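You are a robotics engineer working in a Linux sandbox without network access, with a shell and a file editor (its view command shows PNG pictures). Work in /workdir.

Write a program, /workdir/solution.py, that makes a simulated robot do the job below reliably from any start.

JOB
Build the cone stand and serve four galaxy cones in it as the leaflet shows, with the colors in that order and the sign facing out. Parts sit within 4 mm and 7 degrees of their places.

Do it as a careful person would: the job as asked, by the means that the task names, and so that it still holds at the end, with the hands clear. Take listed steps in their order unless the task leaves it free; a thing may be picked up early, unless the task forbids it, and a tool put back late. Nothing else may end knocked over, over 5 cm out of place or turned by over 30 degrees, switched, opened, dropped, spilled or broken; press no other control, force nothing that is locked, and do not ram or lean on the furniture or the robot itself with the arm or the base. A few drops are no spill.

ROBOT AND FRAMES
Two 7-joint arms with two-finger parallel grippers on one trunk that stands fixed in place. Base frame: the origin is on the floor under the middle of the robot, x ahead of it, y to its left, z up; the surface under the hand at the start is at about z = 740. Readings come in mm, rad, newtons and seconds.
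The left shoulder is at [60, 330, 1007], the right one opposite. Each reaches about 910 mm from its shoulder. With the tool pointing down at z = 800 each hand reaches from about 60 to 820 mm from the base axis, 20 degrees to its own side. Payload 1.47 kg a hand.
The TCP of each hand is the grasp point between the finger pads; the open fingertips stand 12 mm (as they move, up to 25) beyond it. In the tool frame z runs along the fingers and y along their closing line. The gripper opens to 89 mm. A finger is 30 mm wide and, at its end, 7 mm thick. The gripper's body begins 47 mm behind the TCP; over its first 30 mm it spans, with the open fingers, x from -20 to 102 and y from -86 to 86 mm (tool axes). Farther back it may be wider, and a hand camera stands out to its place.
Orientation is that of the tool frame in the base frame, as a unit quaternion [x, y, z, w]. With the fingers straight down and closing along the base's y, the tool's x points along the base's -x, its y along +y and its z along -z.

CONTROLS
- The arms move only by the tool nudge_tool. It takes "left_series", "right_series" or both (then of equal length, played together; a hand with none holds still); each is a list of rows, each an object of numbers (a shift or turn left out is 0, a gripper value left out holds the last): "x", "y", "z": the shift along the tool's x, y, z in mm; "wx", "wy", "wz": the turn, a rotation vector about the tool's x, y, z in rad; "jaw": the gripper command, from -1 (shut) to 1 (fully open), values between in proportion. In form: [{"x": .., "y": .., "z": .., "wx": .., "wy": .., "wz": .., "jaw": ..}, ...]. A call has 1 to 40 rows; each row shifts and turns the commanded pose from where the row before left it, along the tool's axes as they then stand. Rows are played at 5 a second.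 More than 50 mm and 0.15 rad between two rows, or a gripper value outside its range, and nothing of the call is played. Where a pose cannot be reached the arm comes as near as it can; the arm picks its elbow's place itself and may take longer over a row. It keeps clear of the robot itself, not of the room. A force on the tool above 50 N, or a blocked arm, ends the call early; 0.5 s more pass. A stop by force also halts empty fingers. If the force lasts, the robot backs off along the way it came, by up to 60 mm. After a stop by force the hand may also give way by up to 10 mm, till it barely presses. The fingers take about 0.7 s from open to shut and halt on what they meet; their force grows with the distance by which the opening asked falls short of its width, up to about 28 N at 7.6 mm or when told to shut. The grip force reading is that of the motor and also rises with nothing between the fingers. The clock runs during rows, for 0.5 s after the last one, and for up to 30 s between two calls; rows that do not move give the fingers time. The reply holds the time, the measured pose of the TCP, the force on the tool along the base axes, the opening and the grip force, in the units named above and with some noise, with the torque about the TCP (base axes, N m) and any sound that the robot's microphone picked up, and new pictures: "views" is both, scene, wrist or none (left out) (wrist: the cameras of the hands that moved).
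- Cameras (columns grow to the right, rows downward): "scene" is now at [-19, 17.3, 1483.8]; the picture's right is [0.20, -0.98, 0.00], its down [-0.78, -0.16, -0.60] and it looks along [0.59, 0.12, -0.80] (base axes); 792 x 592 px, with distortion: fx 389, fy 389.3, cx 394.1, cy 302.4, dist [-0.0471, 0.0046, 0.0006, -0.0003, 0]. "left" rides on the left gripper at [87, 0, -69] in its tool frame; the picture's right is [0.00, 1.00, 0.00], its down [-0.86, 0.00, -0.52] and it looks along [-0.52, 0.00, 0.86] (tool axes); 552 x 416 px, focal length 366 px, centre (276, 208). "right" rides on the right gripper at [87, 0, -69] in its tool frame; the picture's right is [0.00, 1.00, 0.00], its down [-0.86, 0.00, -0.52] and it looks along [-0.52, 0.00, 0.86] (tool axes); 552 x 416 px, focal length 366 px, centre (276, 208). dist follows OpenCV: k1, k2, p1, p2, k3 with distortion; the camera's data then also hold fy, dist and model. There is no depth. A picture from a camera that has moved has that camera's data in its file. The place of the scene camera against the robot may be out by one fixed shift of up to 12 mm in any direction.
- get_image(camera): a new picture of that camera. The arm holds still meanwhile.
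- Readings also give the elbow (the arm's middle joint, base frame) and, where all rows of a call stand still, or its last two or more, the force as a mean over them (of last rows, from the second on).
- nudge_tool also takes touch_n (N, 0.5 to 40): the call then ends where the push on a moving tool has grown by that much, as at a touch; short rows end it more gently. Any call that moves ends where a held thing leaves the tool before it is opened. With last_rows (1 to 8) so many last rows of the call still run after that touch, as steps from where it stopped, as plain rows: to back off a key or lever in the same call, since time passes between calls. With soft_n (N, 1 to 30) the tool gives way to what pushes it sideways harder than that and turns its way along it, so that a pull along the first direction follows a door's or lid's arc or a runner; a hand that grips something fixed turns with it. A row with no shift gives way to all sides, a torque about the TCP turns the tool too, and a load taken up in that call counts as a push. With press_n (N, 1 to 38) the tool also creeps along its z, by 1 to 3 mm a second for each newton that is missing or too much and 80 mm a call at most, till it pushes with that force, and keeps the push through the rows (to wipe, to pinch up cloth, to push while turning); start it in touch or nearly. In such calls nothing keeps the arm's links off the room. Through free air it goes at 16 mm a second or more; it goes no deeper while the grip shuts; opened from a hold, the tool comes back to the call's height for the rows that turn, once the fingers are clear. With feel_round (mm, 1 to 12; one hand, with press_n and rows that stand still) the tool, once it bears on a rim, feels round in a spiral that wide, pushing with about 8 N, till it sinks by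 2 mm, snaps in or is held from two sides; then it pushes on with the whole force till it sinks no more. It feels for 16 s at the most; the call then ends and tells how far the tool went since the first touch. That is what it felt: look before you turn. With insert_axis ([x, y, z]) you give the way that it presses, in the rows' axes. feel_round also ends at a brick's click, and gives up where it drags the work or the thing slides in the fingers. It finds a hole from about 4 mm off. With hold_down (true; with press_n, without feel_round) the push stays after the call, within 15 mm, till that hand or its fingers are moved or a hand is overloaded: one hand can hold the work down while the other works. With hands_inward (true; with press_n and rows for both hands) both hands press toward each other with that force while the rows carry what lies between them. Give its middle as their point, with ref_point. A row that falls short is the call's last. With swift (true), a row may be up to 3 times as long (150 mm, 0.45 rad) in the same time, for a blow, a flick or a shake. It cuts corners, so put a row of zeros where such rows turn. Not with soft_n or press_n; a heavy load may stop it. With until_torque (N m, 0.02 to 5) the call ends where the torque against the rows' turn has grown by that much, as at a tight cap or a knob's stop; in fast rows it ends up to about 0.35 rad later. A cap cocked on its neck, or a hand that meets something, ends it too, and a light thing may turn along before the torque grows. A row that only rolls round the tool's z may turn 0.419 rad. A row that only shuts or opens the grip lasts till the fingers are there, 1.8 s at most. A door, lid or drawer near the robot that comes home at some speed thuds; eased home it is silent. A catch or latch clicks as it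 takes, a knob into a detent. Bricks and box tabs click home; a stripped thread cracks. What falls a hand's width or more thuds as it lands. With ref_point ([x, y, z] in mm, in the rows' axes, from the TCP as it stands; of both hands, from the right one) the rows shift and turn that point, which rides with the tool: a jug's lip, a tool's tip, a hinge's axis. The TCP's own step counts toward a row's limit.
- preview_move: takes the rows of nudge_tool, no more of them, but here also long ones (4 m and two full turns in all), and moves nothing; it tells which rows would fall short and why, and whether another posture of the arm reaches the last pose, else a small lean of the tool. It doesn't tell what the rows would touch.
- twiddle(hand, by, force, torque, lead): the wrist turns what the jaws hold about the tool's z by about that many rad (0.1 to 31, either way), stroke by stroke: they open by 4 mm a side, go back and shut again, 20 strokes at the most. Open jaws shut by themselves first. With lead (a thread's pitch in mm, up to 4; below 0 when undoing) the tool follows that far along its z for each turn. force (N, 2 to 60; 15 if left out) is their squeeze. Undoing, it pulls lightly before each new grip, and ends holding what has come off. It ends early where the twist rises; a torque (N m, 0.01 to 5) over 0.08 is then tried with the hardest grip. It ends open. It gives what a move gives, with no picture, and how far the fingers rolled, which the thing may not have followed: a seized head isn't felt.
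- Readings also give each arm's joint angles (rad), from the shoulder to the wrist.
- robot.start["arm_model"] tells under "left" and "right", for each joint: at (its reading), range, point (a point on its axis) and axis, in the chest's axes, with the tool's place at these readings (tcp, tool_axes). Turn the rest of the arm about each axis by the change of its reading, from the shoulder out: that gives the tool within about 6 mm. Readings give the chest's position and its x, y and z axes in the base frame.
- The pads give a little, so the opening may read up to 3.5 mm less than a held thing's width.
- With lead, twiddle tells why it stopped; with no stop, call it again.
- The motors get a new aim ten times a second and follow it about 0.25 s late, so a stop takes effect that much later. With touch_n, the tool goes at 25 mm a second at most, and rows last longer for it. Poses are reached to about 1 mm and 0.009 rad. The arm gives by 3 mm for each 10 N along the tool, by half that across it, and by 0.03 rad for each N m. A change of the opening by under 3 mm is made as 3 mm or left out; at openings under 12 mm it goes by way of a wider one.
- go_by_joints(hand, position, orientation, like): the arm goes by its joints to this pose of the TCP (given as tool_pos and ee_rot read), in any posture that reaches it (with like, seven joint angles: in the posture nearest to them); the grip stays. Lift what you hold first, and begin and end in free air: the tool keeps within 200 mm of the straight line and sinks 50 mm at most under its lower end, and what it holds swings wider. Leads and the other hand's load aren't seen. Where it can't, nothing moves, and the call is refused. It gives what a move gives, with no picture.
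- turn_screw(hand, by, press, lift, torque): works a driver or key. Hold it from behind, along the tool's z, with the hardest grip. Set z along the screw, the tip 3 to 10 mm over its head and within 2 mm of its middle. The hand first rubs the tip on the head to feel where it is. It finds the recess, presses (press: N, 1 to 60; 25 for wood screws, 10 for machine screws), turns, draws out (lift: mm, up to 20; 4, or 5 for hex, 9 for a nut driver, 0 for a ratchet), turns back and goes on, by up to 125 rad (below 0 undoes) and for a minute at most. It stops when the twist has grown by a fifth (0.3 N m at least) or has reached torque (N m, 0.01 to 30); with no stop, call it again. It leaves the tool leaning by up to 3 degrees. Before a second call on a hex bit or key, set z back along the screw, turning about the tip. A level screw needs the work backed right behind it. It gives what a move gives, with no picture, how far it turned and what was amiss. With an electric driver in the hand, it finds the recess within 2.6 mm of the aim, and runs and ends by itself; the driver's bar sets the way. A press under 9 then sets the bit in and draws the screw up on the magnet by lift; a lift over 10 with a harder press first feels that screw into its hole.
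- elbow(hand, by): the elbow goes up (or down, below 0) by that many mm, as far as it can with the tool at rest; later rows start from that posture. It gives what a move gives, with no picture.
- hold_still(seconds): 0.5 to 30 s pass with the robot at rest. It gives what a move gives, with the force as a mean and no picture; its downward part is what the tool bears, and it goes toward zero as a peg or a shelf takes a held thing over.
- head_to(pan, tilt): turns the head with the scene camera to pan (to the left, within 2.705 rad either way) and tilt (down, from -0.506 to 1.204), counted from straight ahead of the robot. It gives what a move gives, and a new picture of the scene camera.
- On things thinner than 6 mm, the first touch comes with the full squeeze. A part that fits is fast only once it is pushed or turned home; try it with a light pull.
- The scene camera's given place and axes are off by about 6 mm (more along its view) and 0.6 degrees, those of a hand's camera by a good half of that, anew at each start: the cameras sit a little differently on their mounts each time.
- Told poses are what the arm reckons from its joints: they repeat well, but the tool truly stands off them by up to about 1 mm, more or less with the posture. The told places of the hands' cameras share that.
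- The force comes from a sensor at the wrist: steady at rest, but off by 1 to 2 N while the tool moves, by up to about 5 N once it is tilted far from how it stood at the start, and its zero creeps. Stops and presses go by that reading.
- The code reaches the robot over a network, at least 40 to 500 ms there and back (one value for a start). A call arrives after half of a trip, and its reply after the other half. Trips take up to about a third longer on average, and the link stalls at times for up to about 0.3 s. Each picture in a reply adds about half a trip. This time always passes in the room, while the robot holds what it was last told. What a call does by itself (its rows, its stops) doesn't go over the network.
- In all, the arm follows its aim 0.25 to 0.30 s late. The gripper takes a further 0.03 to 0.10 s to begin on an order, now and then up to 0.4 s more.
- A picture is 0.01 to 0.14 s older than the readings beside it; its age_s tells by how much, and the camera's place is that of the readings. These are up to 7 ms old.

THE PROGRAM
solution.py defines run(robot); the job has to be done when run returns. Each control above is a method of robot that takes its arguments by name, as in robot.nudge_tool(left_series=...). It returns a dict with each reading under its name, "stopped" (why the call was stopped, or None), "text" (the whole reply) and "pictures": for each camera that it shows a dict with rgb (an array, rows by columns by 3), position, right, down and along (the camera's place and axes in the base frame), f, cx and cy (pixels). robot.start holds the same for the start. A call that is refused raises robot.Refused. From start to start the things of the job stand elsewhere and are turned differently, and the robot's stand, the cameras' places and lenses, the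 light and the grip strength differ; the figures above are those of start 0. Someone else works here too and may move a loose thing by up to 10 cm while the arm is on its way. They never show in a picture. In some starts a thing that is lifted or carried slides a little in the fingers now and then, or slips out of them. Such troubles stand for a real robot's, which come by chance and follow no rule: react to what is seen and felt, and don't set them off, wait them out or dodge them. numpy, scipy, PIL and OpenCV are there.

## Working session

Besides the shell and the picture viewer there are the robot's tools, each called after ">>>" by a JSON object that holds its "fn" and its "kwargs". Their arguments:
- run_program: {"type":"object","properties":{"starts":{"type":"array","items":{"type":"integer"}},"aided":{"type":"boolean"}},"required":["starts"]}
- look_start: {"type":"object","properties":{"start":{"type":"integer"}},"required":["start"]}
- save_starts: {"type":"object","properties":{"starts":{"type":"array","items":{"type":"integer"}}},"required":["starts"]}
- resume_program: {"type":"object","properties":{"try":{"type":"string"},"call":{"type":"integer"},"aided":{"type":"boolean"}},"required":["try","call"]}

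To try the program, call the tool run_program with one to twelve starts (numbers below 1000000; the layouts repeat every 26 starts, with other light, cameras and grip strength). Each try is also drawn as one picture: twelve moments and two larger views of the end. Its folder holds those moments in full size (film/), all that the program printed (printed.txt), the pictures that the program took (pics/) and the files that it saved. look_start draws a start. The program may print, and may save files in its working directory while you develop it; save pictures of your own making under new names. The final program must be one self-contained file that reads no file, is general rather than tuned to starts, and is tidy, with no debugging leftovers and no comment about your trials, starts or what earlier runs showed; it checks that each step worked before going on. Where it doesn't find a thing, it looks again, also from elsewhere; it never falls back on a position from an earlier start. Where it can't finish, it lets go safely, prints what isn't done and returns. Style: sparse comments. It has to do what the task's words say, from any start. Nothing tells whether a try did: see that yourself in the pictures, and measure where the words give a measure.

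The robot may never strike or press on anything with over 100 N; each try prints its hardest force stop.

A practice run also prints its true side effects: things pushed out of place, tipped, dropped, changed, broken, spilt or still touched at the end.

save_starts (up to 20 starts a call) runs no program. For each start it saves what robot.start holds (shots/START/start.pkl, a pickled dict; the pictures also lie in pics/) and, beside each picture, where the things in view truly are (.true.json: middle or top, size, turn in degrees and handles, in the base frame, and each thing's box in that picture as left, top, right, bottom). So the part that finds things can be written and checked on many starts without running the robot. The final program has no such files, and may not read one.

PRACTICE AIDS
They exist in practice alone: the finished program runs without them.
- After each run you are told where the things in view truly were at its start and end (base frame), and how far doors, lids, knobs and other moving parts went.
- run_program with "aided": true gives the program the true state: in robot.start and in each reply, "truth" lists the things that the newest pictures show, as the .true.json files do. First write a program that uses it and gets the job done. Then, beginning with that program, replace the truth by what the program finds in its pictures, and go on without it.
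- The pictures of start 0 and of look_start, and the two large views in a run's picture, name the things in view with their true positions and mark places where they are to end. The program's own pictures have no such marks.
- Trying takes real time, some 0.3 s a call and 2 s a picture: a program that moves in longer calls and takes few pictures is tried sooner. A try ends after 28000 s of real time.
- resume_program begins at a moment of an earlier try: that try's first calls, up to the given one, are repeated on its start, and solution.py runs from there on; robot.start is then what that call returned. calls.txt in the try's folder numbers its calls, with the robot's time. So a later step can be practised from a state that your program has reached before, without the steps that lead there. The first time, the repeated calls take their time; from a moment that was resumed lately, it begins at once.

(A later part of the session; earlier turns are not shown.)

```bash
cd /workdir; ls; ls dev dev/src; cat dev/src/a_geometry.py dev/src/b_models.py
```

```text
dev
pics
runs
shots
solution.py
start0
view
dev:
cal.pkl
data.py
lib.py
mont.py
ortho.py
sheet.py
src
t_cal.py
xlib.py

dev/src:
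a_geometry.py
b_models.py
c_vision.py
"""Builds the cone stand and serves four galaxy cones in it. Lengths are in mm."""
import itertools

import cv2
import numpy as np
from scipy.optimize import least_squares, linear_sum_assignment
from scipy.spatial.transform import Rotation

TABLE = 740.0
UP = np.array([0.0, 0.0, 1.0])
HANDS = ("left", "right")


# ---------------------------------------------------------------- geometry

def unit(v):
    v = np.asarray(v, float)
    return v / np.maximum(np.linalg.norm(v, axis=-1, keepdims=True), 1e-12)


def pose(R=np.eye(3), p=(0, 0, 0)):
    R, p = np.asarray(R, float), np.asarray(p, float)
    T = np.zeros(np.broadcast_shapes(R.shape[:-2], p.shape[:-1]) + (4, 4))
    T[..., :3, :3], T[..., :3, 3], T[..., 3, 3] = R, p, 1
    return T


def shift(x=0, y=0, z=0):
    return pose(p=np.stack(np.broadcast_arrays(x, y, z), -1))


def turn(axis, degrees):
    v = np.radians(np.asarray(degrees, float))[..., None] * np.eye(3)["xyz".index(axis)]
    return pose(Rotation.from_rotvec(v.reshape(-1, 3)).as_matrix().reshape(v.shape + (3,)))


def twist(d):
    return pose(Rotation.from_rotvec(d[3:6]).as_matrix(), d[:3])


def untwist(T):
    return np.r_[T[:3, 3], Rotation.from_matrix(T[:3, :3]).as_rotvec()]


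def inverse(T):
    R = np.swapaxes(T[..., :3, :3], -1, -2)
    return pose(R, -(R @ T[..., :3, 3:])[..., 0])


def carry(T, points):
    return np.asarray(points) @ np.swapaxes(T[..., :3, :3], -1, -2) + T[..., None, :3, 3]


def moved(T, by):
    return pose(p=by) @ T


def frame(z, x, p=(0, 0, 0)):
    z, x = unit(z), np.asarray(x, float)
    x = unit(x - z * (x @ z) + 1e-6 * np.cross(z, [0.3, 0.5, 0.8]))
    return pose(np.c_[x, np.cross(z, x), z], p)


def heading(v):
    return np.degrees(np.arctan2(v[..., 1], v[..., 0]))


def angle(u, v):
    return np.degrees(np.arccos(np.clip((unit(u) * unit(v)).sum(-1), -1, 1)))


def distance(A, B):
    return np.linalg.norm(A[..., :3, 3] - B[..., :3, 3], axis=-1)


def grid(*axes):
    return np.stack(np.meshgrid(*axes, indexing="ij"), -1).reshape(-1, len(axes)).astype(float)


def ring(radius, z=0.0, count=24, x=0.0, y=0.0):
    a = np.arange(count) * 2 * np.pi / count
    return np.c_[x + radius * np.cos(a), y + radius * np.sin(a), np.full(count, z)]


def spaced(low, high, step):
    return np.linspace(low, high, max(2, int(np.ceil((high - low) / step)) + 1))


class Box:
    def __init__(self, x, y, z, corner=0.0):
        self.low, self.high = np.array([x, y, z], float).T
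        self.corners = np.unique(np.vstack([
            ring(corner, h, 16, a, b) for a in (x[0] + corner, x[1] - corner)
            for b in (y[0] + corner, y[1] - corner) for h in z]), axis=0)

    def gap(self, points):
        d = np.maximum(self.low - points, points - self.high)
        return np.linalg.norm(np.maximum(d, 0), axis=-1) + np.minimum(d.max(-1), 0)

    def skin(self, step):
        points = grid(*[spaced(a, b, step) for a, b in zip(self.low, self.high)])
        return points[self.gap(points) > -1e-6]


class Lathe:
    """A convex body of revolution about z, given as (height, radius) pairs."""

    def __init__(self, *profile):
        self.h, self.r = np.array(sorted(profile), float).T
        self.low = np.array([-self.r.max(), -self.r.max(), self.h[0]])
        self.high = np.array([self.r.max(), self.r.max(), self.h[-1]])
        self.corners = np.vstack([ring(r, h, 48) for h, r in profile])

    def gap(self, points):
        r, h = np.hypot(points[..., 0], points[..., 1]), points[..., 2]
        slope = np.diff(self.r) / np.diff(self.h)
        side = ((r[..., None] - self.r[:-1] - slope * (h[..., None] - self.h[:-1])) / np.hypot(1, slope)).max(-1)
        return np.maximum(side, np.maximum(self.h[0] - h, h - self.h[-1]))

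    def skin(self, step):
        rings = [(np.interp(h, self.h, self.r), h) for h in spaced(self.h[0], self.h[-1], step)]
        return np.vstack([ring(r, h, max(6, int(6.3 * r / step))) for r, h in rings])
# ---------------------------------------------------------------- what the things look like

class Model:
    """solids: convex pieces; shown: those whose outline is matched; rims: (loop, normal, cue) of inner edges."""

    def __init__(self, cue, solids, rims=(), shown=None):
        self.cue, self.solids, self.rims = cue, solids, rims
        self.shown = solids if shown is None else shown
        self.skin = np.vstack([s.skin(5.0) for s in solids])
        self.radius = np.linalg.norm(self.skin, axis=1).max()


def loop(x, y, z):
    return np.array([[x[0], y[0], z], [x[1], y[0], z], [x[1], y[1], z], [x[0], y[1], z]], float)


PILLAR_X, CONE_X, ROW_Y, SLOT_Y = (-148, 148), (-102, -34, 34, 102), 14, -42
RACK_X, WAFER_X, BLOCK_X = (-111, -37, 37, 111), (-35, 1, 37, 73), (-128, -74)
COLOURS = {"blue": (-0.41, -0.86), "pink": (0.44, -0.58), "black": (-0.15, -0.46), "purple": (0.22, -0.90)}
LEAN = np.radians(28.0)
PAGE = frame([-np.cos(LEAN), 0, np.sin(LEAN)], [0, -1, 0], [0, 0, 2])

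MODELS = {
    "base": Model("wood", [Box((-170, 170), (-58, 58), (-9, 9), 10)],
                  [(ring(5.5, 9, 24, x, ROW_Y), UP, "dark") for x in PILLAR_X + CONE_X]
                  + [(loop((-45.75, 45.75), (SLOT_Y - 3.5, SLOT_Y + 3.5), 9), UP, "dark")]),
    "rail": Model("wood", [Box((-165, 165), (-27, 27), (-4, 4), 10)],
                  [(ring(5.6, 4, 24, x), UP, "any") for x in PILLAR_X]
                  + [(ring(20.5, 4, 48, x), UP, "any") for x in CONE_X]),
    "sign": Model("any", [Box((-45, 45), (-3, 3), (-26, 26))], [(loop((-45, 45), (-3, 3), 26), UP, "paper")]),
    "pillar": Model("wood", [Lathe((-33, 11), (-21, 11), (-16, 9)), Lathe((-16, 9), (16, 9)),
                             Lathe((16, 9), (21, 11), (33, 11)),
                             Lathe((-42, 3.8), (-40, 5), (-33, 5)), Lathe((33, 5), (40, 5), (42, 3.8))]),
    "cone": Model("cone", [Lathe((-57.5, 2), (52, 25.2), (57.5, 25.5))], [(ring(25.5, 57.5, 48), UP, "any")]),
    "ball": Model("ball", [Lathe((-22.5, 17), (-17, 24.5), (-10, 25.3), (-2, 25), (5, 23.6), (11, 21), (16, 17.2),
                                 (20, 12.2), (22.5, 7.5))], [(ring(7.2, 22.5, 32), UP, "dark")]),
    "wafer": Model("any", [Lathe((-37.5, 5.5), (37.5, 5.5))], [(ring(5.5, 37.5, 24), UP, "cap")]),
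    "cone board": Model("any", [Box((-151, 151), (22, 78), (62, 68), 8), Box((-163, 163), (-86, 86), (0, 6), 8),
                                Box((-151, 151), (22, 78), (6, 12)),
                                *[Box((x - 4, x + 4), (24, 76), (6, 62)) for x in (-146, 146)],
                                *[Box((x - 5, x + 5), (-81, -17), (6, 26)) for x in (-68, 68)]],
                        [(ring(15.5, 68, 40, x, 50), UP, "any") for x in RACK_X]),
    "topping board": Model("metal", [Box((-158, 130), (2, 78), (6, 9), 10), Box((-163, 163), (-84, 84), (0, 6), 8),
                                     Box((-150, -52), (-65, -31), (6, 16)), Box((-53, 91), (-65, -31), (6, 30)),
                                     Box((135, 157), (-66, 36), (6, 18))],
                           [(ring(5.6, 16, 24, x, -48), UP, "dark") for x in BLOCK_X]),
    "leaflet": Model("paper", [Box((0, 202), (-212, 212), (0, 3))]
                     + [Box((h * np.tan(LEAN), 202), (-212, 212), (h, h + 19)) for h in range(0, 250, 19)],
                     [(carry(PAGE, loop((-212, 212), (0, 297), 0)), PAGE[:3, 2], "paper")], shown=[]),
}
MODELS["pillar"].shown = MODELS["pillar"].solids[:3]
MODELS["cone board"].shown = MODELS["cone board"].solids[:1]
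MODELS["topping board"].shown = MODELS["topping board"].solids[:1]


class Thing:
    def __init__(self, kind, T, colour=None):
        self.kind, self.T, self.colour, self.model = kind, T, colour, MODELS[kind]

    def __str__(self):
        return f"{self.colour} {self.kind}" if self.colour else self.kind

    @property
    def p(self):
        return self.T[:3, 3]

    def at(self, T):
        return Thing(self.kind, T, self.colour)

    def gap(self, points):
        local = (points - self.p) @ self.T[:3, :3]
        return np.min([s.gap(local) for s in self.model.solids], 0)


def clearance(points, things, limit=20.0):
    """Distance of each point from the table and the things, up to a limit."""
    flat = points.reshape(-1, 3)
    gaps = np.minimum(flat[:, 2] - TABLE, limit)
    low, high = flat.min(0), flat.max(0)
    for thing in things:
        extent = carry(thing.T, thing.model.skin)
        a, b = extent.min(0) - limit, extent.max(0) + limit
        if (a < high).all() and (b > low).all():
            near = np.flatnonzero(flat[:, 2] < b[2])
            near = near[((flat[near] > a) & (flat[near] < b)).all(1)]
            gaps[near] = np.minimum(gaps[near], thing.gap(flat[near]))
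    return gaps.reshape(points.shape[:-1])


# ---------------------------------------------------------------- the gripper

OPEN = 88.9
CAMERA = frame([-0.517, 0, 0.856], [0, 1, 0], [87, 0, -70])
HAND_BODY = [Box((-22, 22), (-54, 54), (-75, -47)), Box((-30, 30), (-54, 54), (-110, -75)),
             Box((-38, 38), (-54, 54), (-175, -110)), Box((-57, -30), (-22, 22), (-130, -76)),
             Box((72, 112), (-15, 15), (-112, -62)), Box((38, 75), (-7, 7), (-135, -95))]
HAND_SKIN = np.vstack([box.skin(11.0) for box in HAND_BODY])


def fingertip(gap):
    """How far the fingertips stand beyond the TCP at this opening."""
    return np.sqrt(55.0 ** 2 - (gap / 2 - 9) ** 2) - 30.0


def finger_boxes(gap):
    tip, g = fingertip(gap), gap / 2
    boxes = [((-15.5, 15.5), (g, g + 7), (tip - 18, tip)), ((-15.5, 15.5), (g, g + 10), (tip - 37, tip - 18)),
             ((-15.5, 15.5), (g, g + 18), (tip - 46, tip - 37)), ((-12, 12), (g + 2, g + 26), (tip - 54, tip - 46)),
             ((-12, 12), (g + 2, g + 35), (tip - 64, tip - 54)), ((-7, 7), (g + 10, g + 43), (-90, tip - 64))]
    return [Box(x, sorted(side * np.array(y)), z) for x, y, z in boxes for side in (1, -1)]
```

```bash
cd /workdir; cat dev/src/c_vision.py dev/lib.py dev/data.py dev/sheet.py dev/t_cal.py
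```

```text
# ---------------------------------------------------------------- pictures

class View:
    """A picture with its camera. mount is the camera's true place in the frame of its told place."""

    def __init__(self, picture, mount, gap=None):
        self.told = frame(picture["along"], picture["right"], picture["position"])
        self.mount, self.gap = mount, gap
        self.f = np.array([picture["f"], picture.get("fy", picture["f"])])
        self.centre = np.array([picture["cx"], picture["cy"]]) - 0.5
        rgb = np.ascontiguousarray(picture["rgb"], np.uint8)
        if picture.get("dist") is not None:
            K = np.array([[self.f[0], 0, self.centre[0]], [0, self.f[1], self.centre[1]], [0, 0, 1]])
            rgb = cv2.undistort(rgb, K, np.array(picture["dist"], float))
        self.rgb = cv2.GaussianBlur(rgb.astype(np.float32), (0, 0), 0.6)
        self.size = np.array(rgb.shape[1::-1])
        log = np.log(cv2.GaussianBlur(self.rgb, (0, 0), 0.8) + 4)
        tints = np.dstack([log[..., 0] - log[..., 1], log[..., 1] - log[..., 2], log[..., 1]])
        self.tints = tints - self.table_tint(tints)
        self.maps = {}
        self.free = self.finger_free()

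    @staticmethod
    def table_tint(tints):
        samples, usual = tints[::4, ::4].reshape(-1, 3), np.array([0.23, 0.44, 4.97])
        mode = usual
        for _ in range(8):
            w = np.exp(-0.5 * (((samples - mode) / [0.05, 0.07, 0.3]) ** 2).sum(1))
            mode = (w @ samples + 100 * usual) / (w.sum() + 100)
        return mode.astype(np.float32)

    @property
    def T(self):
        return self.told @ self.mount

    @property
    def tool(self):
        return self.told @ inverse(CAMERA)

    def finger_free(self):
        mask = np.zeros(self.size[::-1], np.uint8)
        if self.gap is not None:
            for box in finger_boxes(self.gap)[:8]:
                corners = self.project(carry(self.tool, box.corners))
                cv2.fillConvexPoly(mask, cv2.convexHull(corners.astype(np.int32)), 1)
            rough = np.allclose(self.mount, np.eye(4))
            mask = cv2.dilate(mask, cv2.getStructuringElement(cv2.MORPH_ELLIPSE, (41, 41) if rough else (11, 11)))
        mask[:3], mask[-3:], mask[:, :3], mask[:, -3:] = 1, 1, 1, 1
        return (1 - mask).astype(np.float32)

    def project(self, points):
        T = self.T
        local = (points - T[:3, 3]) @ T[:3, :3]
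        return local[..., :2] / np.maximum(local[..., 2:], 5.0) * self.f + self.centre

    def ray(self, uv):
        d = (np.asarray(uv, float) - self.centre) / self.f
        return unit(np.concatenate([d, np.ones(d.shape[:-1] + (1,))], -1) @ self.T[:3, :3].T)

    def on_level(self, uv, z):
        d, eye = self.ray(uv), self.T[:3, 3]
        return eye + d * ((z - eye[2]) / np.minimum(d[..., 2:], -1e-3))

    def pick(self, image, uv):
        u, v = np.moveaxis(np.clip(np.rint(uv), 0, self.size - 1).astype(int), -1, 0)
        return image[v, u]

    def cue(self, name):
        """A map that is above 0 on the named material, and about 1 where that is plain."""
        if name not in self.maps:
            a, b, light = np.moveaxis(self.tints, -1, 0)
            red = a - 0.35 * b
            terms = {
                "cone": lambda: [(b + 0.5 * a - 0.34) / 0.12, (0.15 - red - 0.1 * np.minimum(light, 0)) / 0.06],
                "wood": lambda: [(red - 0.07 * np.maximum(light, -0.8) - 0.085) / 0.05, (b + 0.32) / 0.1,
                                 (0.38 - b) / 0.08],
                "ball": lambda: [np.maximum(np.minimum(-b - 0.26, -light - 0.35), np.minimum(-b - 0.3, red - 0.12))
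                                 / 0.12],
                "metal": lambda: [(-b - 0.13) / 0.08, (0.06 - red) / 0.05, (light + 0.75) / 0.2],
                "paper": lambda: [(-b - 0.08) / 0.08, (0.04 - red) / 0.05, (light + 0.25) / 0.2],
                "cap": lambda: [(red - 0.12) / 0.06, (b + 0.25) / 0.1],
                "dark": lambda: [-light / 0.4],
            }[name]()
            self.maps[name] = np.min(terms, 0).astype(np.float32)
        return self.maps[name]

    def hidden(self, points, things):
        """Which points lie behind one of the things."""
        rays = unit(self.T[:3, 3] - points)
        steps = np.r_[2:60:3.0, 60:300:8.0]
        steps = steps[steps < np.linalg.norm(self.T[:3, 3] - points, axis=1).min() - 20]
        if not len(steps):
            return np.zeros(len(points), bool)
        return (clearance(points[:, None] + rays[:, None] * steps[:, None], things, 2.0) < 0).any(1)

    def edges(self, uv, normals, cue, reach):
        """Offset along each normal to the likeliest edge, and that edge's strength."""
        s = np.arange(-reach - 4, reach + 4.1, 0.5)
        at = (uv[:, None] + normals[:, None] * s[:, None]).astype(np.float32)
        rgb = cv2.remap(self.rgb, at, None, cv2.INTER_LINEAR, borderMode=cv2.BORDER_REPLICATE)
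        free = cv2.remap(self.free, at, None, cv2.INTER_NEAREST)
        slope = np.linalg.norm(rgb[:, 2:] - rgb[:, :-2], axis=2)
        k = np.arange(7, len(s) - 7)
        peak = (slope[:, k - 1] >= slope[:, k - 2]) & (slope[:, k - 1] > slope[:, k])
        strength = np.tanh(slope[:, k - 1] / (0.12 * rgb[:, k].mean(2) + 4))
        if cue != "any":
            c = cv2.remap(self.cue(cue), at, None, cv2.INTER_LINEAR, borderMode=cv2.BORDER_REPLICATE)
            c = c if cue == "dark" else np.clip(c, -1.5, 1.5)
            step = (c[:, k - 3] + c[:, k - 6] - c[:, k + 3] - c[:, k + 6]) / 2
            strength = np.sqrt(strength) * np.clip(step / (0.8 if cue == "dark" else 1.4), 0, 1)
        strength = strength * peak * free[:, k]
        best = (strength * np.exp(-0.5 * (s[k] / (0.8 * reach)) ** 2)).argmax(1)
        rows = np.arange(len(uv))
        before, here, after = (slope[rows, k[best] - 1 + i] for i in (-1, 0, 1))
        fine = 0.25 * (before - after) / np.minimum(before - 2 * here + after, -1e-6)
        return s[k[best]] + np.clip(fine, -0.25, 0.25), strength[rows, best]


def trace(points, view, step=3.0):
    """Evenly spaced points along the convex outline of some points, with outward normals in the picture."""
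    uv = view.project(points)
    order = cv2.convexHull(uv.astype(np.float32), returnPoints=False)[:, 0]
    order = np.r_[order, order[0]]
    sides = np.diff(uv[order], axis=0)
    ends = np.r_[0, np.cumsum(np.linalg.norm(sides, axis=1))]
    normals = unit(sides[:, ::-1] * [1, -1])
    at = np.arange(step / 2, ends[-1], max(step, ends[-1] / 400))
    i = np.clip(np.searchsorted(ends, at) - 1, 0, len(sides) - 1)
    depth = np.maximum((points[order] - view.T[:3, 3]) @ view.T[:3, 2], 5.0)
    t = (at - ends[i]) / np.maximum(ends[i + 1] - ends[i], 1e-9)
    t = (t * depth[i] / (t * depth[i] + (1 - t) * depth[i + 1]))[:, None]
    return points[order[i]] * (1 - t) + points[order[i + 1]] * t, normals[i], uv[order]


def outline(thing, view, others=()):
    """The thing's edges that this view should show, as (points, normals, cue) groups."""
    model, groups = thing.model, []
    pieces = [trace(carry(thing.T, s.corners), view) for s in model.shown]
    for i, (points, normals, _) in enumerate(pieces):
        uv, keep = view.project(points) + normals, np.ones(len(points), bool)
        for j, (_, _, hull) in enumerate(pieces):
            if i != j:
                outward = np.diff(hull, axis=0)[:, ::-1] * [1, -1]
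                keep &= ((uv[:, None] - hull[:-1]) * outward).sum(2).max(1) > 0
        groups.append((points[keep], normals[keep], model.cue))
    for rim, normal, cue in model.rims:
        rim = carry(thing.T, rim)
        if angle(thing.T[:3, :3] @ normal, view.T[:3, 3] - rim.mean(0)) < 78:
            groups.append((*trace(rim, view, 2.0 if cue == "dark" else 3.0)[:2], cue))
    visible = []
    for points, normals, cue in groups:
        keep = view.pick(view.free, view.project(points)) > 0
        if keep.any():
            keep[keep] = ~view.hidden(points[keep], others)
        if keep.any():
            visible.append((points[keep], normals[keep], cue))
    return visible


def match(thing, view, others, reach):
    """Edge points of the model, their normals, the offsets to the edges seen, and the strengths of those."""
    groups = outline(thing, view, others)
    if not groups:
        return None
    found = [(points, normals, *view.edges(view.project(points), normals, cue, reach))
             for points, normals, cue in groups]
    return [np.concatenate(column) for column in zip(*found)]


def fit(thing, views, spread, others=(), reaches=(10, 6, 4, 3, 2)):
    """Moves the thing onto the edges seen. spread: how far it may move along and about its own axes (mm, degrees).
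    Returns the fitted thing, the share of its edges that were found, and how many were."""
    start, current = thing.T, thing.at(thing.T)
    prior = 1 / np.r_[spread[:3], np.radians(spread[3:]), 0.4] ** 2
    share = count = 0
    for reach in reaches:
        rows, offsets, strengths, weights = [], [], [], []
        for view in views:
            found = match(current, view, others, reach)
            if found is None:
                continue
            points, normals, offset, strength = found
            local = carry(inverse(current.T), points)
            slopes = [((view.project(carry(current.T @ twist(d * 1e-4), local)) - view.project(points))
                       * normals).sum(1) * 1e4 for d in np.eye(6)]
            rows.append(np.c_[np.transpose(slopes), np.ones(len(points))])
            offsets.append(offset)
            strengths.append(strength)
            weights.append(np.full(len(points), min(1.0, 120 / len(points))))
        if not rows:
            return current, 0.0, 0
        J, offset, strength, weight = map(np.concatenate, (rows, offsets, strengths, weights))
        drift, step = np.r_[untwist(inverse(start) @ current.T), 0], np.zeros(7)
        for scale in np.linspace(reach, max(0.6, reach / 5), 5):
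            w = weight * strength / (1 + ((offset - J @ step) / scale) ** 2) ** 2 / max(0.7, reach / 5) ** 2
            step = np.linalg.solve(J.T @ (J * w[:, None]) + np.diag(prior), J.T @ (w * offset) - prior * drift)
        current = current.at(current.T @ twist(step))
        good = (np.abs(offset - J @ step) < 1.3) & (strength > 0.25)
        share, count = good.mean(), good.sum()
    return current, share, count


def calibrate(base, views):
    """The camera's mount and the base's pose that explain the base's edges in all of one hand's views."""
    sights = []
    for view in views:
        seen, share, count = fit(base, [view], (8, 8, 8, 1.5, 1.5, 2), reaches=(14, 10, 6, 4, 3, 2))
        if share > 0.6 and count > 250:
            points, normals, offset, strength = match(seen, view, (), 2)
            good = strength > 0.25
            target = ((view.project(points) * normals).sum(1) + offset)[good]
            sights.append((view, carry(inverse(seen.T), points[good]), normals[good], target))
    if len(sights) < 3:
        return None
    spread = np.r_[5, 5, 1, 1e-3, 1e-3, 0.05, 4, 4, 4, [0.01] * 3, 0.5, ([0.4] * 3 + [6e-4] * 3) * len(sights)]

    def errors(x):
        d, out = x * spread, [x]
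        for i, (view, local, normals, target) in enumerate(sights):
            camera = view.told @ twist(d[13 + 6 * i:19 + 6 * i]) @ twist(d[6:12])
            points = carry(inverse(camera) @ base.T @ twist(d[:6]), local)
            miss = ((points[:, :2] / points[:, 2:] * view.f + view.centre) * normals).sum(1) + d[12] - target
            out.append(miss / np.sqrt(1 + np.abs(miss) / 0.5) / 0.6)
        return np.concatenate(out)

    d = least_squares(errors, np.zeros(len(spread))).x * spread
    return twist(d[6:12]), base.T @ twist(d[:6])
import glob,sys,pickle,time
sys.path.insert(0,'/workdir/dev')
for _f in sorted(glob.glob('/workdir/dev/src/*.py')): exec(compile(open(_f).read(),_f,'exec'))
from data import load,start
from sheet import sheet
def draw(view,things,others=(),sc=2,col=(0,255,0),im=None):
    if im is None: im=cv2.resize(np.clip(view.rgb,0,255).astype(np.uint8),None,fx=sc,fy=sc,interpolation=cv2.INTER_CUBIC)
    for t in things:
        for pts,n,cue in outline(t,view,[o for o in others if o is not t]):
            for u,v in (view.project(pts)+0.5)*sc: 
                if 0<=int(v)<im.shape[0]-1 and 0<=int(u)<im.shape[1]-1: im[int(v):int(v)+2,int(u):int(u)+2]=col
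    return im
import pickle,glob,numpy as np
def load(s):
    f=[g for k in ('007','008','009') for g in glob.glob(f'/workdir/runs/{k}_start{s}/log.pkl')][0]
    L=pickle.load(open(f,'rb')); T={}; P=[]
    for r in L:
        for t in r.get('truth',[]): T[(t['name'],tuple(round(c/6) for c in t['centre']))]=t
        for c,p in r.get('pictures',{}).items(): P.append((c,p))
    return P,list(T.values()),L
def start(s): return pickle.load(open(f'/workdir/shots/{s}/start.pkl','rb'))
import pickle,cv2,numpy as np,sys
def pics(run):
    L=pickle.load(open(run+'/log.pkl','rb'))
    return [p for r in L for c,p in r.get('pictures',{}).items()]
def sheet(ims,name,cols=3,sc=1.0,labels=None):
    ims=[cv2.resize(im[...,::-1],(int(552*sc),int(416*sc)),interpolation=cv2.INTER_CUBIC) for im in ims]
    for i,im in enumerate(ims): cv2.putText(im,str(labels[i] if labels else i),(5,22),0,0.7,(0,255,255),2)
    while len(ims)%cols: ims.append(ims[0]*0)
    cv2.imwrite(name,np.vstack([np.hstack(ims[i:i+cols]) for i in range(0,len(ims),cols)]))
if __name__=='__main__':
    P=pics(sys.argv[1]); idx=[int(a) for a in sys.argv[3:]] or range(len(P))
    sheet([P[i]['rgb'] for i in idx],sys.argv[2],labels=list(idx)); print(len(P))
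from lib import *
out={}
for s in range(26):
    P,T,L=load(s); t=[t for t in T if 'base' in t['name']][0]
    base=Thing('base',shift(*t['centre'])@turn('z',t['yaw'])); line=f'{s:2d}'
    for h in HANDS:
        t0=time.time()
        V=[View(p,np.eye(4),OPEN) for c,p in P if c==h]
        r=calibrate(base,V)
        if r is None: line+=f' {h} none'; continue
        m,B=r; out[s,h]=(m,B)
        d=untwist(m); e=untwist(inverse(base.T)@B)
        v=View([p for c,p in P if c==h][0],m,OPEN)
        res=[]
        for side in (1,-1):
            X=carry(v.tool,np.c_[np.full(9,15.5),side*np.linspace(46,50,9),np.full(9,12.)]); v.free[:]=1
            o,_=v.edges(v.project(X),np.tile([0,-1.],(9,1)),'dark',9); res.append(np.median(o))
            X=carry(v.tool,np.c_[np.linspace(-10,10,9),np.full(9,side*44.45),np.full(9,12.)])
            uv=v.project(X); n=unit((uv[-1]-uv[0])[::-1]*[1,-1]); n=n*np.sign(-side*n[0])
            o,_=v.edges(uv,np.tile(n,(9,1)),'dark',9); res.append(np.median(o))
        line+=f' | {h[0]} m{d[:3].round(1)} {np.degrees(d[3:]).round(2)} b{e[:3].round(1)} f{np.round(res,1)}'
    print(line)
pickle.dump(out,open('/workdir/dev/cal.pkl','wb'))
```

```bash
cd /workdir; cat dev/xlib.py; cat solution.py | tail -80; cat dev/ortho.py
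```

```text
import numpy as np, pickle, json
from scipy.spatial.transform import Rotation as Rot
def unit(v): v=np.asarray(v,float); return v/np.linalg.norm(v)
def frame(z,x):
    z=unit(z); x=np.asarray(x,float); x=unit(x-z*(x@z)); return np.c_[x,np.cross(z,x),z]
CAMP=np.array([87,0,-69.]); CAMA=unit([-0.517,0,0.856])
class X:
    def __init__(s,robot):
        s.r=robot; s.last=robot.start; s.log=[]
    def pose(s,h):
        return np.array(s.last[h+'_tool_pos']),Rot.from_quat(s.last[h+'_ee_rot']).as_matrix()
    def upd(s,r):
        s.last={**s.last,**r}; s.log.append(r); return r
    def move(s,h,p,R=None,jaw=None,step=40,views='none',**kw):
        p0,R0=s.pose(h); R=R0 if R is None else R; p=np.array(p,float)
        rv=Rot.from_matrix(R0.T@R).as_rotvec()
        n=int(max(1,np.ceil(np.linalg.norm(p-p0)/step),np.ceil(np.linalg.norm(rv)/0.14)))
        rows=[]
        for i in range(n):
            Ri=R0@Rot.from_rotvec(rv*i/n).as_matrix()
            d=Ri.T@(p-p0)/n; w=rv/n
            row=dict(x=d[0],y=d[1],z=d[2],wx=w[0],wy=w[1],wz=w[2])
            if jaw is not None: row['jaw']=jaw
            rows.append({k:float(v) for k,v in row.items()})
        while rows:
            r=s.upd(s.r.nudge_tool(**{h+'_series':rows[:40]},views=views if len(rows)<=40 else 'none',**kw)); rows=rows[40:]
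        p1,R1=s.pose(h)
        print('move',h,p.round(1),'err',(p1-p).round(1),round(np.degrees(Rot.from_matrix(R1.T@R).magnitude()),2),r['stopped'],'t',r['clock'],np.round(r[h+'_joint angles'],2))
        return r
    def look(s,h,target,along,dist,xhint,**kw):
        a=unit(along); xh=np.asarray(xhint,float); up=unit(xh-a*(xh@a))
        z=a*0.856+up*0.517; x=-a*0.517+up*0.856
        R=frame(z,x); p=np.array(target)-a*dist-R@CAMP
        s.move(h,p,R,**kw)
        return s.upd(s.r.get_image(camera=h))
    def save(s,name='log.pkl'):
        pickle.dump(s.log,open(name,'wb'))
class Kin:
    def __init__(s,start,h):
        m=start['arm_model'][h]; C=np.array(start['chest axes'],float).T; c=np.array(start['chest position'],float)
        s.q0=np.array(m['at']); s.lim=np.array(m['range']); s.P=np.array(m['point'])@C.T+c
        s.A=np.array([unit(a) for a in m['axis']])@C.T; s.tcp=C@np.array(m['tcp'])+c
        s.R0=Rot.from_matrix(C@np.array(m['tool_axes']).T).as_matrix()
        s.K=np.array([np.cross(np.eye(3),a) for a in s.A]); s.K2=s.K@s.K
    def fk(s,q):
        q=np.atleast_2d(q); d=q-s.q0; N=len(q)
        R=np.tile(np.eye(3),(N,1,1)); t=np.zeros((N,3)); P=np.zeros((N,7,3)); A=P.copy()
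        for j in range(7):
            P[:,j]=R@s.P[j]+t; A[:,j]=R@s.A[j]
            R=R@(np.eye(3)+np.sin(d[:,j])[:,None,None]*s.K[j]+(1-np.cos(d[:,j]))[:,None,None]*s.K2[j])
            t=P[:,j]-R@s.P[j]
        return R@s.tcp+t,R@s.R0,P,A
    def ik(s,p,R,q,it=80):
        q=np.array(q,float)[None]
        for i in range(it):
            p1,R1,P,A=s.fk(q)
            e=np.r_[p-p1[0],200*Rot.from_matrix(R@R1[0].T).as_rotvec()]
            J=np.r_[np.cross(A[0],p1[0]-P[0]).T,200*A[0].T]
            e=e*min(1,80/max(np.linalg.norm(e),1e-9))
            dn=np.zeros(7); dn[2]=-0.2*q[0,2]*(i<it-10)
            q=np.clip(q+dn+J.T@np.linalg.solve(J@J.T+100*np.eye(6),e-J@dn),s.lim[:,0]+.03,s.lim[:,1]-.03)
        return q[0],np.linalg.norm(e)
    def solve(s,p,R):
        best=None
        sg=s.A[0,2]; az=np.arctan2(p[1]-s.P[0,1],p[0]-s.P[0,0])
        for q7 in (0,-2,2):
            q,e=s.ik(np.array(p,float),R,[sg*az,0,0,1.5,0,1.4,q7])
            c=e*10+np.abs(q[[2,4,6]]).sum()
            if best is None or c<best[0]: best=(c,q,e)
        return best[1:]
def tool(az,tilt,roll=0):
    return (Rot.from_euler('z',az,degrees=True)*Rot.from_euler('y',-tilt,degrees=True)*Rot.from_euler('x',180,degrees=True)*Rot.from_euler('z',roll,degrees=True)).as_matrix()
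def go(s,h,p,R):
    k=Kin(s.r.start,h); q,e=k.solve(p,R)
    try:
        r=s.upd(s.r.go_by_joints(hand=h,position=[float(v) for v in p],orientation=Rot.from_matrix(R).as_quat().tolist(),like=q.tolist()))
        p1,R1=s.pose(h)
        print('go',h,np.round(p),'ikerr',round(e,2),q.round(2),np.round(r[h+'_joint angles'],2),'err',(p1-p).round(1),'fk',(k.fk(r[h+'_joint angles'])[0][0]-p1).round(1),r['stopped'],r['clock'])
        return True
    except s.r.Refused as ex:
        print('refused',h,p,e,q.round(2),ex); return False
X.go=go
def view(s,h,target,az,ctilt,dist,roll=0,lin=False):
    R=tool(az,ctilt+31.1,roll); p=np.array(target)-R@CAMA*dist-R@CAMP
    if lin: s.move(h,p,R)
    elif not s.go(h,p,R): return
    s.upd(s.r.hold_still(seconds=0.5))
    return s.upd(s.r.get_image(camera=h))
X.view=view
        p1,R1=s.pose(h)
        print('move',h,p.round(1),'err',(p1-p).round(1),round(np.degrees(Rot.from_matrix(R1.T@R).magnitude()),2),r['stopped'],'t',r['clock'],np.round(r[h+'_joint angles'],2))
        return r
    def look(s,h,target,along,dist,xhint,**kw):
        a=unit(along); xh=np.asarray(xhint,float); up=unit(xh-a*(xh@a))
        z=a*0.856+up*0.517; x=-a*0.517+up*0.856
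        R=frame(z,x); p=np.array(target)-a*dist-R@CAMP
        s.move(h,p,R,**kw)
        return s.upd(s.r.get_image(camera=h))
    def save(s,name='log.pkl'):
        pickle.dump(s.log,open(name,'wb'))
class Kin:
    def __init__(s,start,h):
        m=start['arm_model'][h]; C=np.array(start['chest axes'],float).T; c=np.array(start['chest position'],float)
        s.q0=np.array(m['at']); s.lim=np.array(m['range']); s.P=np.array(m['point'])@C.T+c
        s.A=np.array([unit(a) for a in m['axis']])@C.T; s.tcp=C@np.array(m['tcp'])+c
        s.R0=Rot.from_matrix(C@np.array(m['tool_axes']).T).as_matrix()
        s.K=np.array([np.cross(np.eye(3),a) for a in s.A]); s.K2=s.K@s.K
    def fk(s,q):
        q=np.atleast_2d(q); d=q-s.q0; N=len(q)
        R=np.tile(np.eye(3),(N,1,1)); t=np.zeros((N,3)); P=np.zeros((N,7,3)); A=P.copy()
        for j in range(7):
            P[:,j]=R@s.P[j]+t; A[:,j]=R@s.A[j]
            R=R@(np.eye(3)+np.sin(d[:,j])[:,None,None]*s.K[j]+(1-np.cos(d[:,j]))[:,None,None]*s.K2[j])
            t=P[:,j]-R@s.P[j]
        return R@s.tcp+t,R@s.R0,P,A
    def ik(s,p,R,q,it=80):
        q=np.array(q,float)[None]
        for i in range(it):
            p1,R1,P,A=s.fk(q)
            e=np.r_[p-p1[0],200*Rot.from_matrix(R@R1[0].T).as_rotvec()]
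            J=np.r_[np.cross(A[0],p1[0]-P[0]).T,200*A[0].T]
            e=e*min(1,80/max(np.linalg.norm(e),1e-9))
            dn=np.zeros(7); dn[2]=-0.2*q[0,2]*(i<it-10)
            q=np.clip(q+dn+J.T@np.linalg.solve(J@J.T+100*np.eye(6),e-J@dn),s.lim[:,0]+.03,s.lim[:,1]-.03)
        return q[0],np.linalg.norm(e)
    def solve(s,p,R):
        best=None
        sg=s.A[0,2]; az=np.arctan2(p[1]-s.P[0,1],p[0]-s.P[0,0])
        for q7 in (0,-2,2):
            q,e=s.ik(np.array(p,float),R,[sg*az,0,0,1.5,0,1.4,q7])
            c=e*10+np.abs(q[[2,4,6]]).sum()
            if best is None or c<best[0]: best=(c,q,e)
        return best[1:]
def tool(az,tilt,roll=0):
    return (Rot.from_euler('z',az,degrees=True)*Rot.from_euler('y',-tilt,degrees=True)*Rot.from_euler('x',180,degrees=True)*Rot.from_euler('z',roll,degrees=True)).as_matrix()
def go(s,h,p,R):
    k=Kin(s.r.start,h); q,e=k.solve(p,R)
    try:
        r=s.upd(s.r.go_by_joints(hand=h,position=[float(v) for v in p],orientation=Rot.from_matrix(R).as_quat().tolist(),like=q.tolist()))
        p1,R1=s.pose(h)
        print('go',h,np.round(p),'ikerr',round(e,2),q.round(2),np.round(r[h+'_joint angles'],2),'err',(p1-p).round(1),'fk',(k.fk(r[h+'_joint angles'])[0][0]-p1).round(1),r['stopped'],r['clock'])
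        return True
    except s.r.Refused as ex:
        print('refused',h,p,e,q.round(2),ex); return False
X.go=go
def view(s,h,target,az,ctilt,dist,roll=0,lin=False):
    R=tool(az,ctilt+31.1,roll); p=np.array(target)-R@CAMA*dist-R@CAMP
    if lin: s.move(h,p,R)
    elif not s.go(h,p,R): return
    s.upd(s.r.hold_still(seconds=0.5))
    return s.upd(s.r.get_image(camera=h))
X.view=view
def print(*a): pass
def run(robot):
    x=X(robot)
    b=[t for t in robot.start['truth'] if 'base' in t['name']][0]['centre']; b=[b[0],b[1],758]
    x.go('left',[330,560,1100],tool(40,0))
    x.go('right',[330,-500,1100],tool(-30,0))
    x.upd(robot.get_image(camera='scene'))
    for c in [(430,420),(560,640),(800,540),(660,250)]:
        x.view('left',[c[0],c[1],740],0,0,440)
    for az,ct in [(-15,-10),(-95,-15),(65,-20)]:
        x.view('left',b,az,ct,370)
    x.go('left',[330,560,1100],tool(40,0))
    for c in [(430,-150),(780,-220),(620,0)]:
        x.view('right',[c[0],c[1],740],15,0,440)
    for az,ct in [(40,-10),(120,-15),(-40,-20)]:
        x.view('right',b,az,ct,370)
    x.save()
import numpy as np, cv2, sys
sys.path.insert(0,'dev')
from sheet import pics
def proj(p,X):
    d=np.asarray(X,float)-p['position']; z=d@p['along']; x=d@p['right']/z; y=d@p['down']/z
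    if 'dist' in p:
        k1,k2,p1,p2,k3=p['dist']; r=x*x+y*y; g=1+r*(k1+r*(k2+r*k3))
        x,y=x*g+2*p1*x*y+p2*(r+2*x*x),y*g+p1*(r+2*y*y)+2*p2*x*y
    return np.stack([x*p['f']+p['cx'],y*p.get('fy',p['f'])+p['cy']],-1)
def ortho(p,o,u,v,ur,vr,s=4,grid=10):
    u=np.array(u,float);v=np.array(v,float)
    a=np.arange(ur[0],ur[1],1/s); b=np.arange(vr[1],vr[0],-1/s)
    X=np.array(o)+a[None,:,None]*u+b[:,None,None]*v
    m=proj(p,X).astype(np.float32)-0.5
    im=cv2.remap(p['rgb'][...,::-1],m[...,0],m[...,1],cv2.INTER_CUBIC)
    ov=im.copy()
    for g in range(int(np.ceil(ur[0]/grid))*grid,ur[1],grid):
        x=int(round((g-ur[0])*s)); cv2.line(ov,(x,0),(x,len(b)),(255,255,0),1)
        if g%(2*grid)==0: cv2.putText(im,str(g),(x+2,12),0,0.4,(255,255,255),1); cv2.putText(ov,str(g),(x+2,12),0,0.4,(255,255,255),1)
    for g in range(int(np.ceil(vr[0]/grid))*grid,vr[1],grid):
        y=int(round((vr[1]-g)*s)); cv2.line(ov,(0,y),(len(a),y),(255,255,0),1)
        if g%(2*grid)==0: cv2.putText(im,str(g),(2,y-2),0,0.4,(255,255,255),1); cv2.putText(ov,str(g),(2,y-2),0,0.4,(255,255,255),1)
    return cv2.addWeighted(im,0.7,ov,0.3,0)
def stack(ims):
    w=max(i.shape[1] for i in ims)
    return np.vstack([np.pad(i,((0,4),(0,w-i.shape[1]),(0,0))) for i in ims])
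def dirs(yaw):
    a=np.radians(yaw); return [np.cos(a),np.sin(a),0],[-np.sin(a),np.cos(a),0]
```

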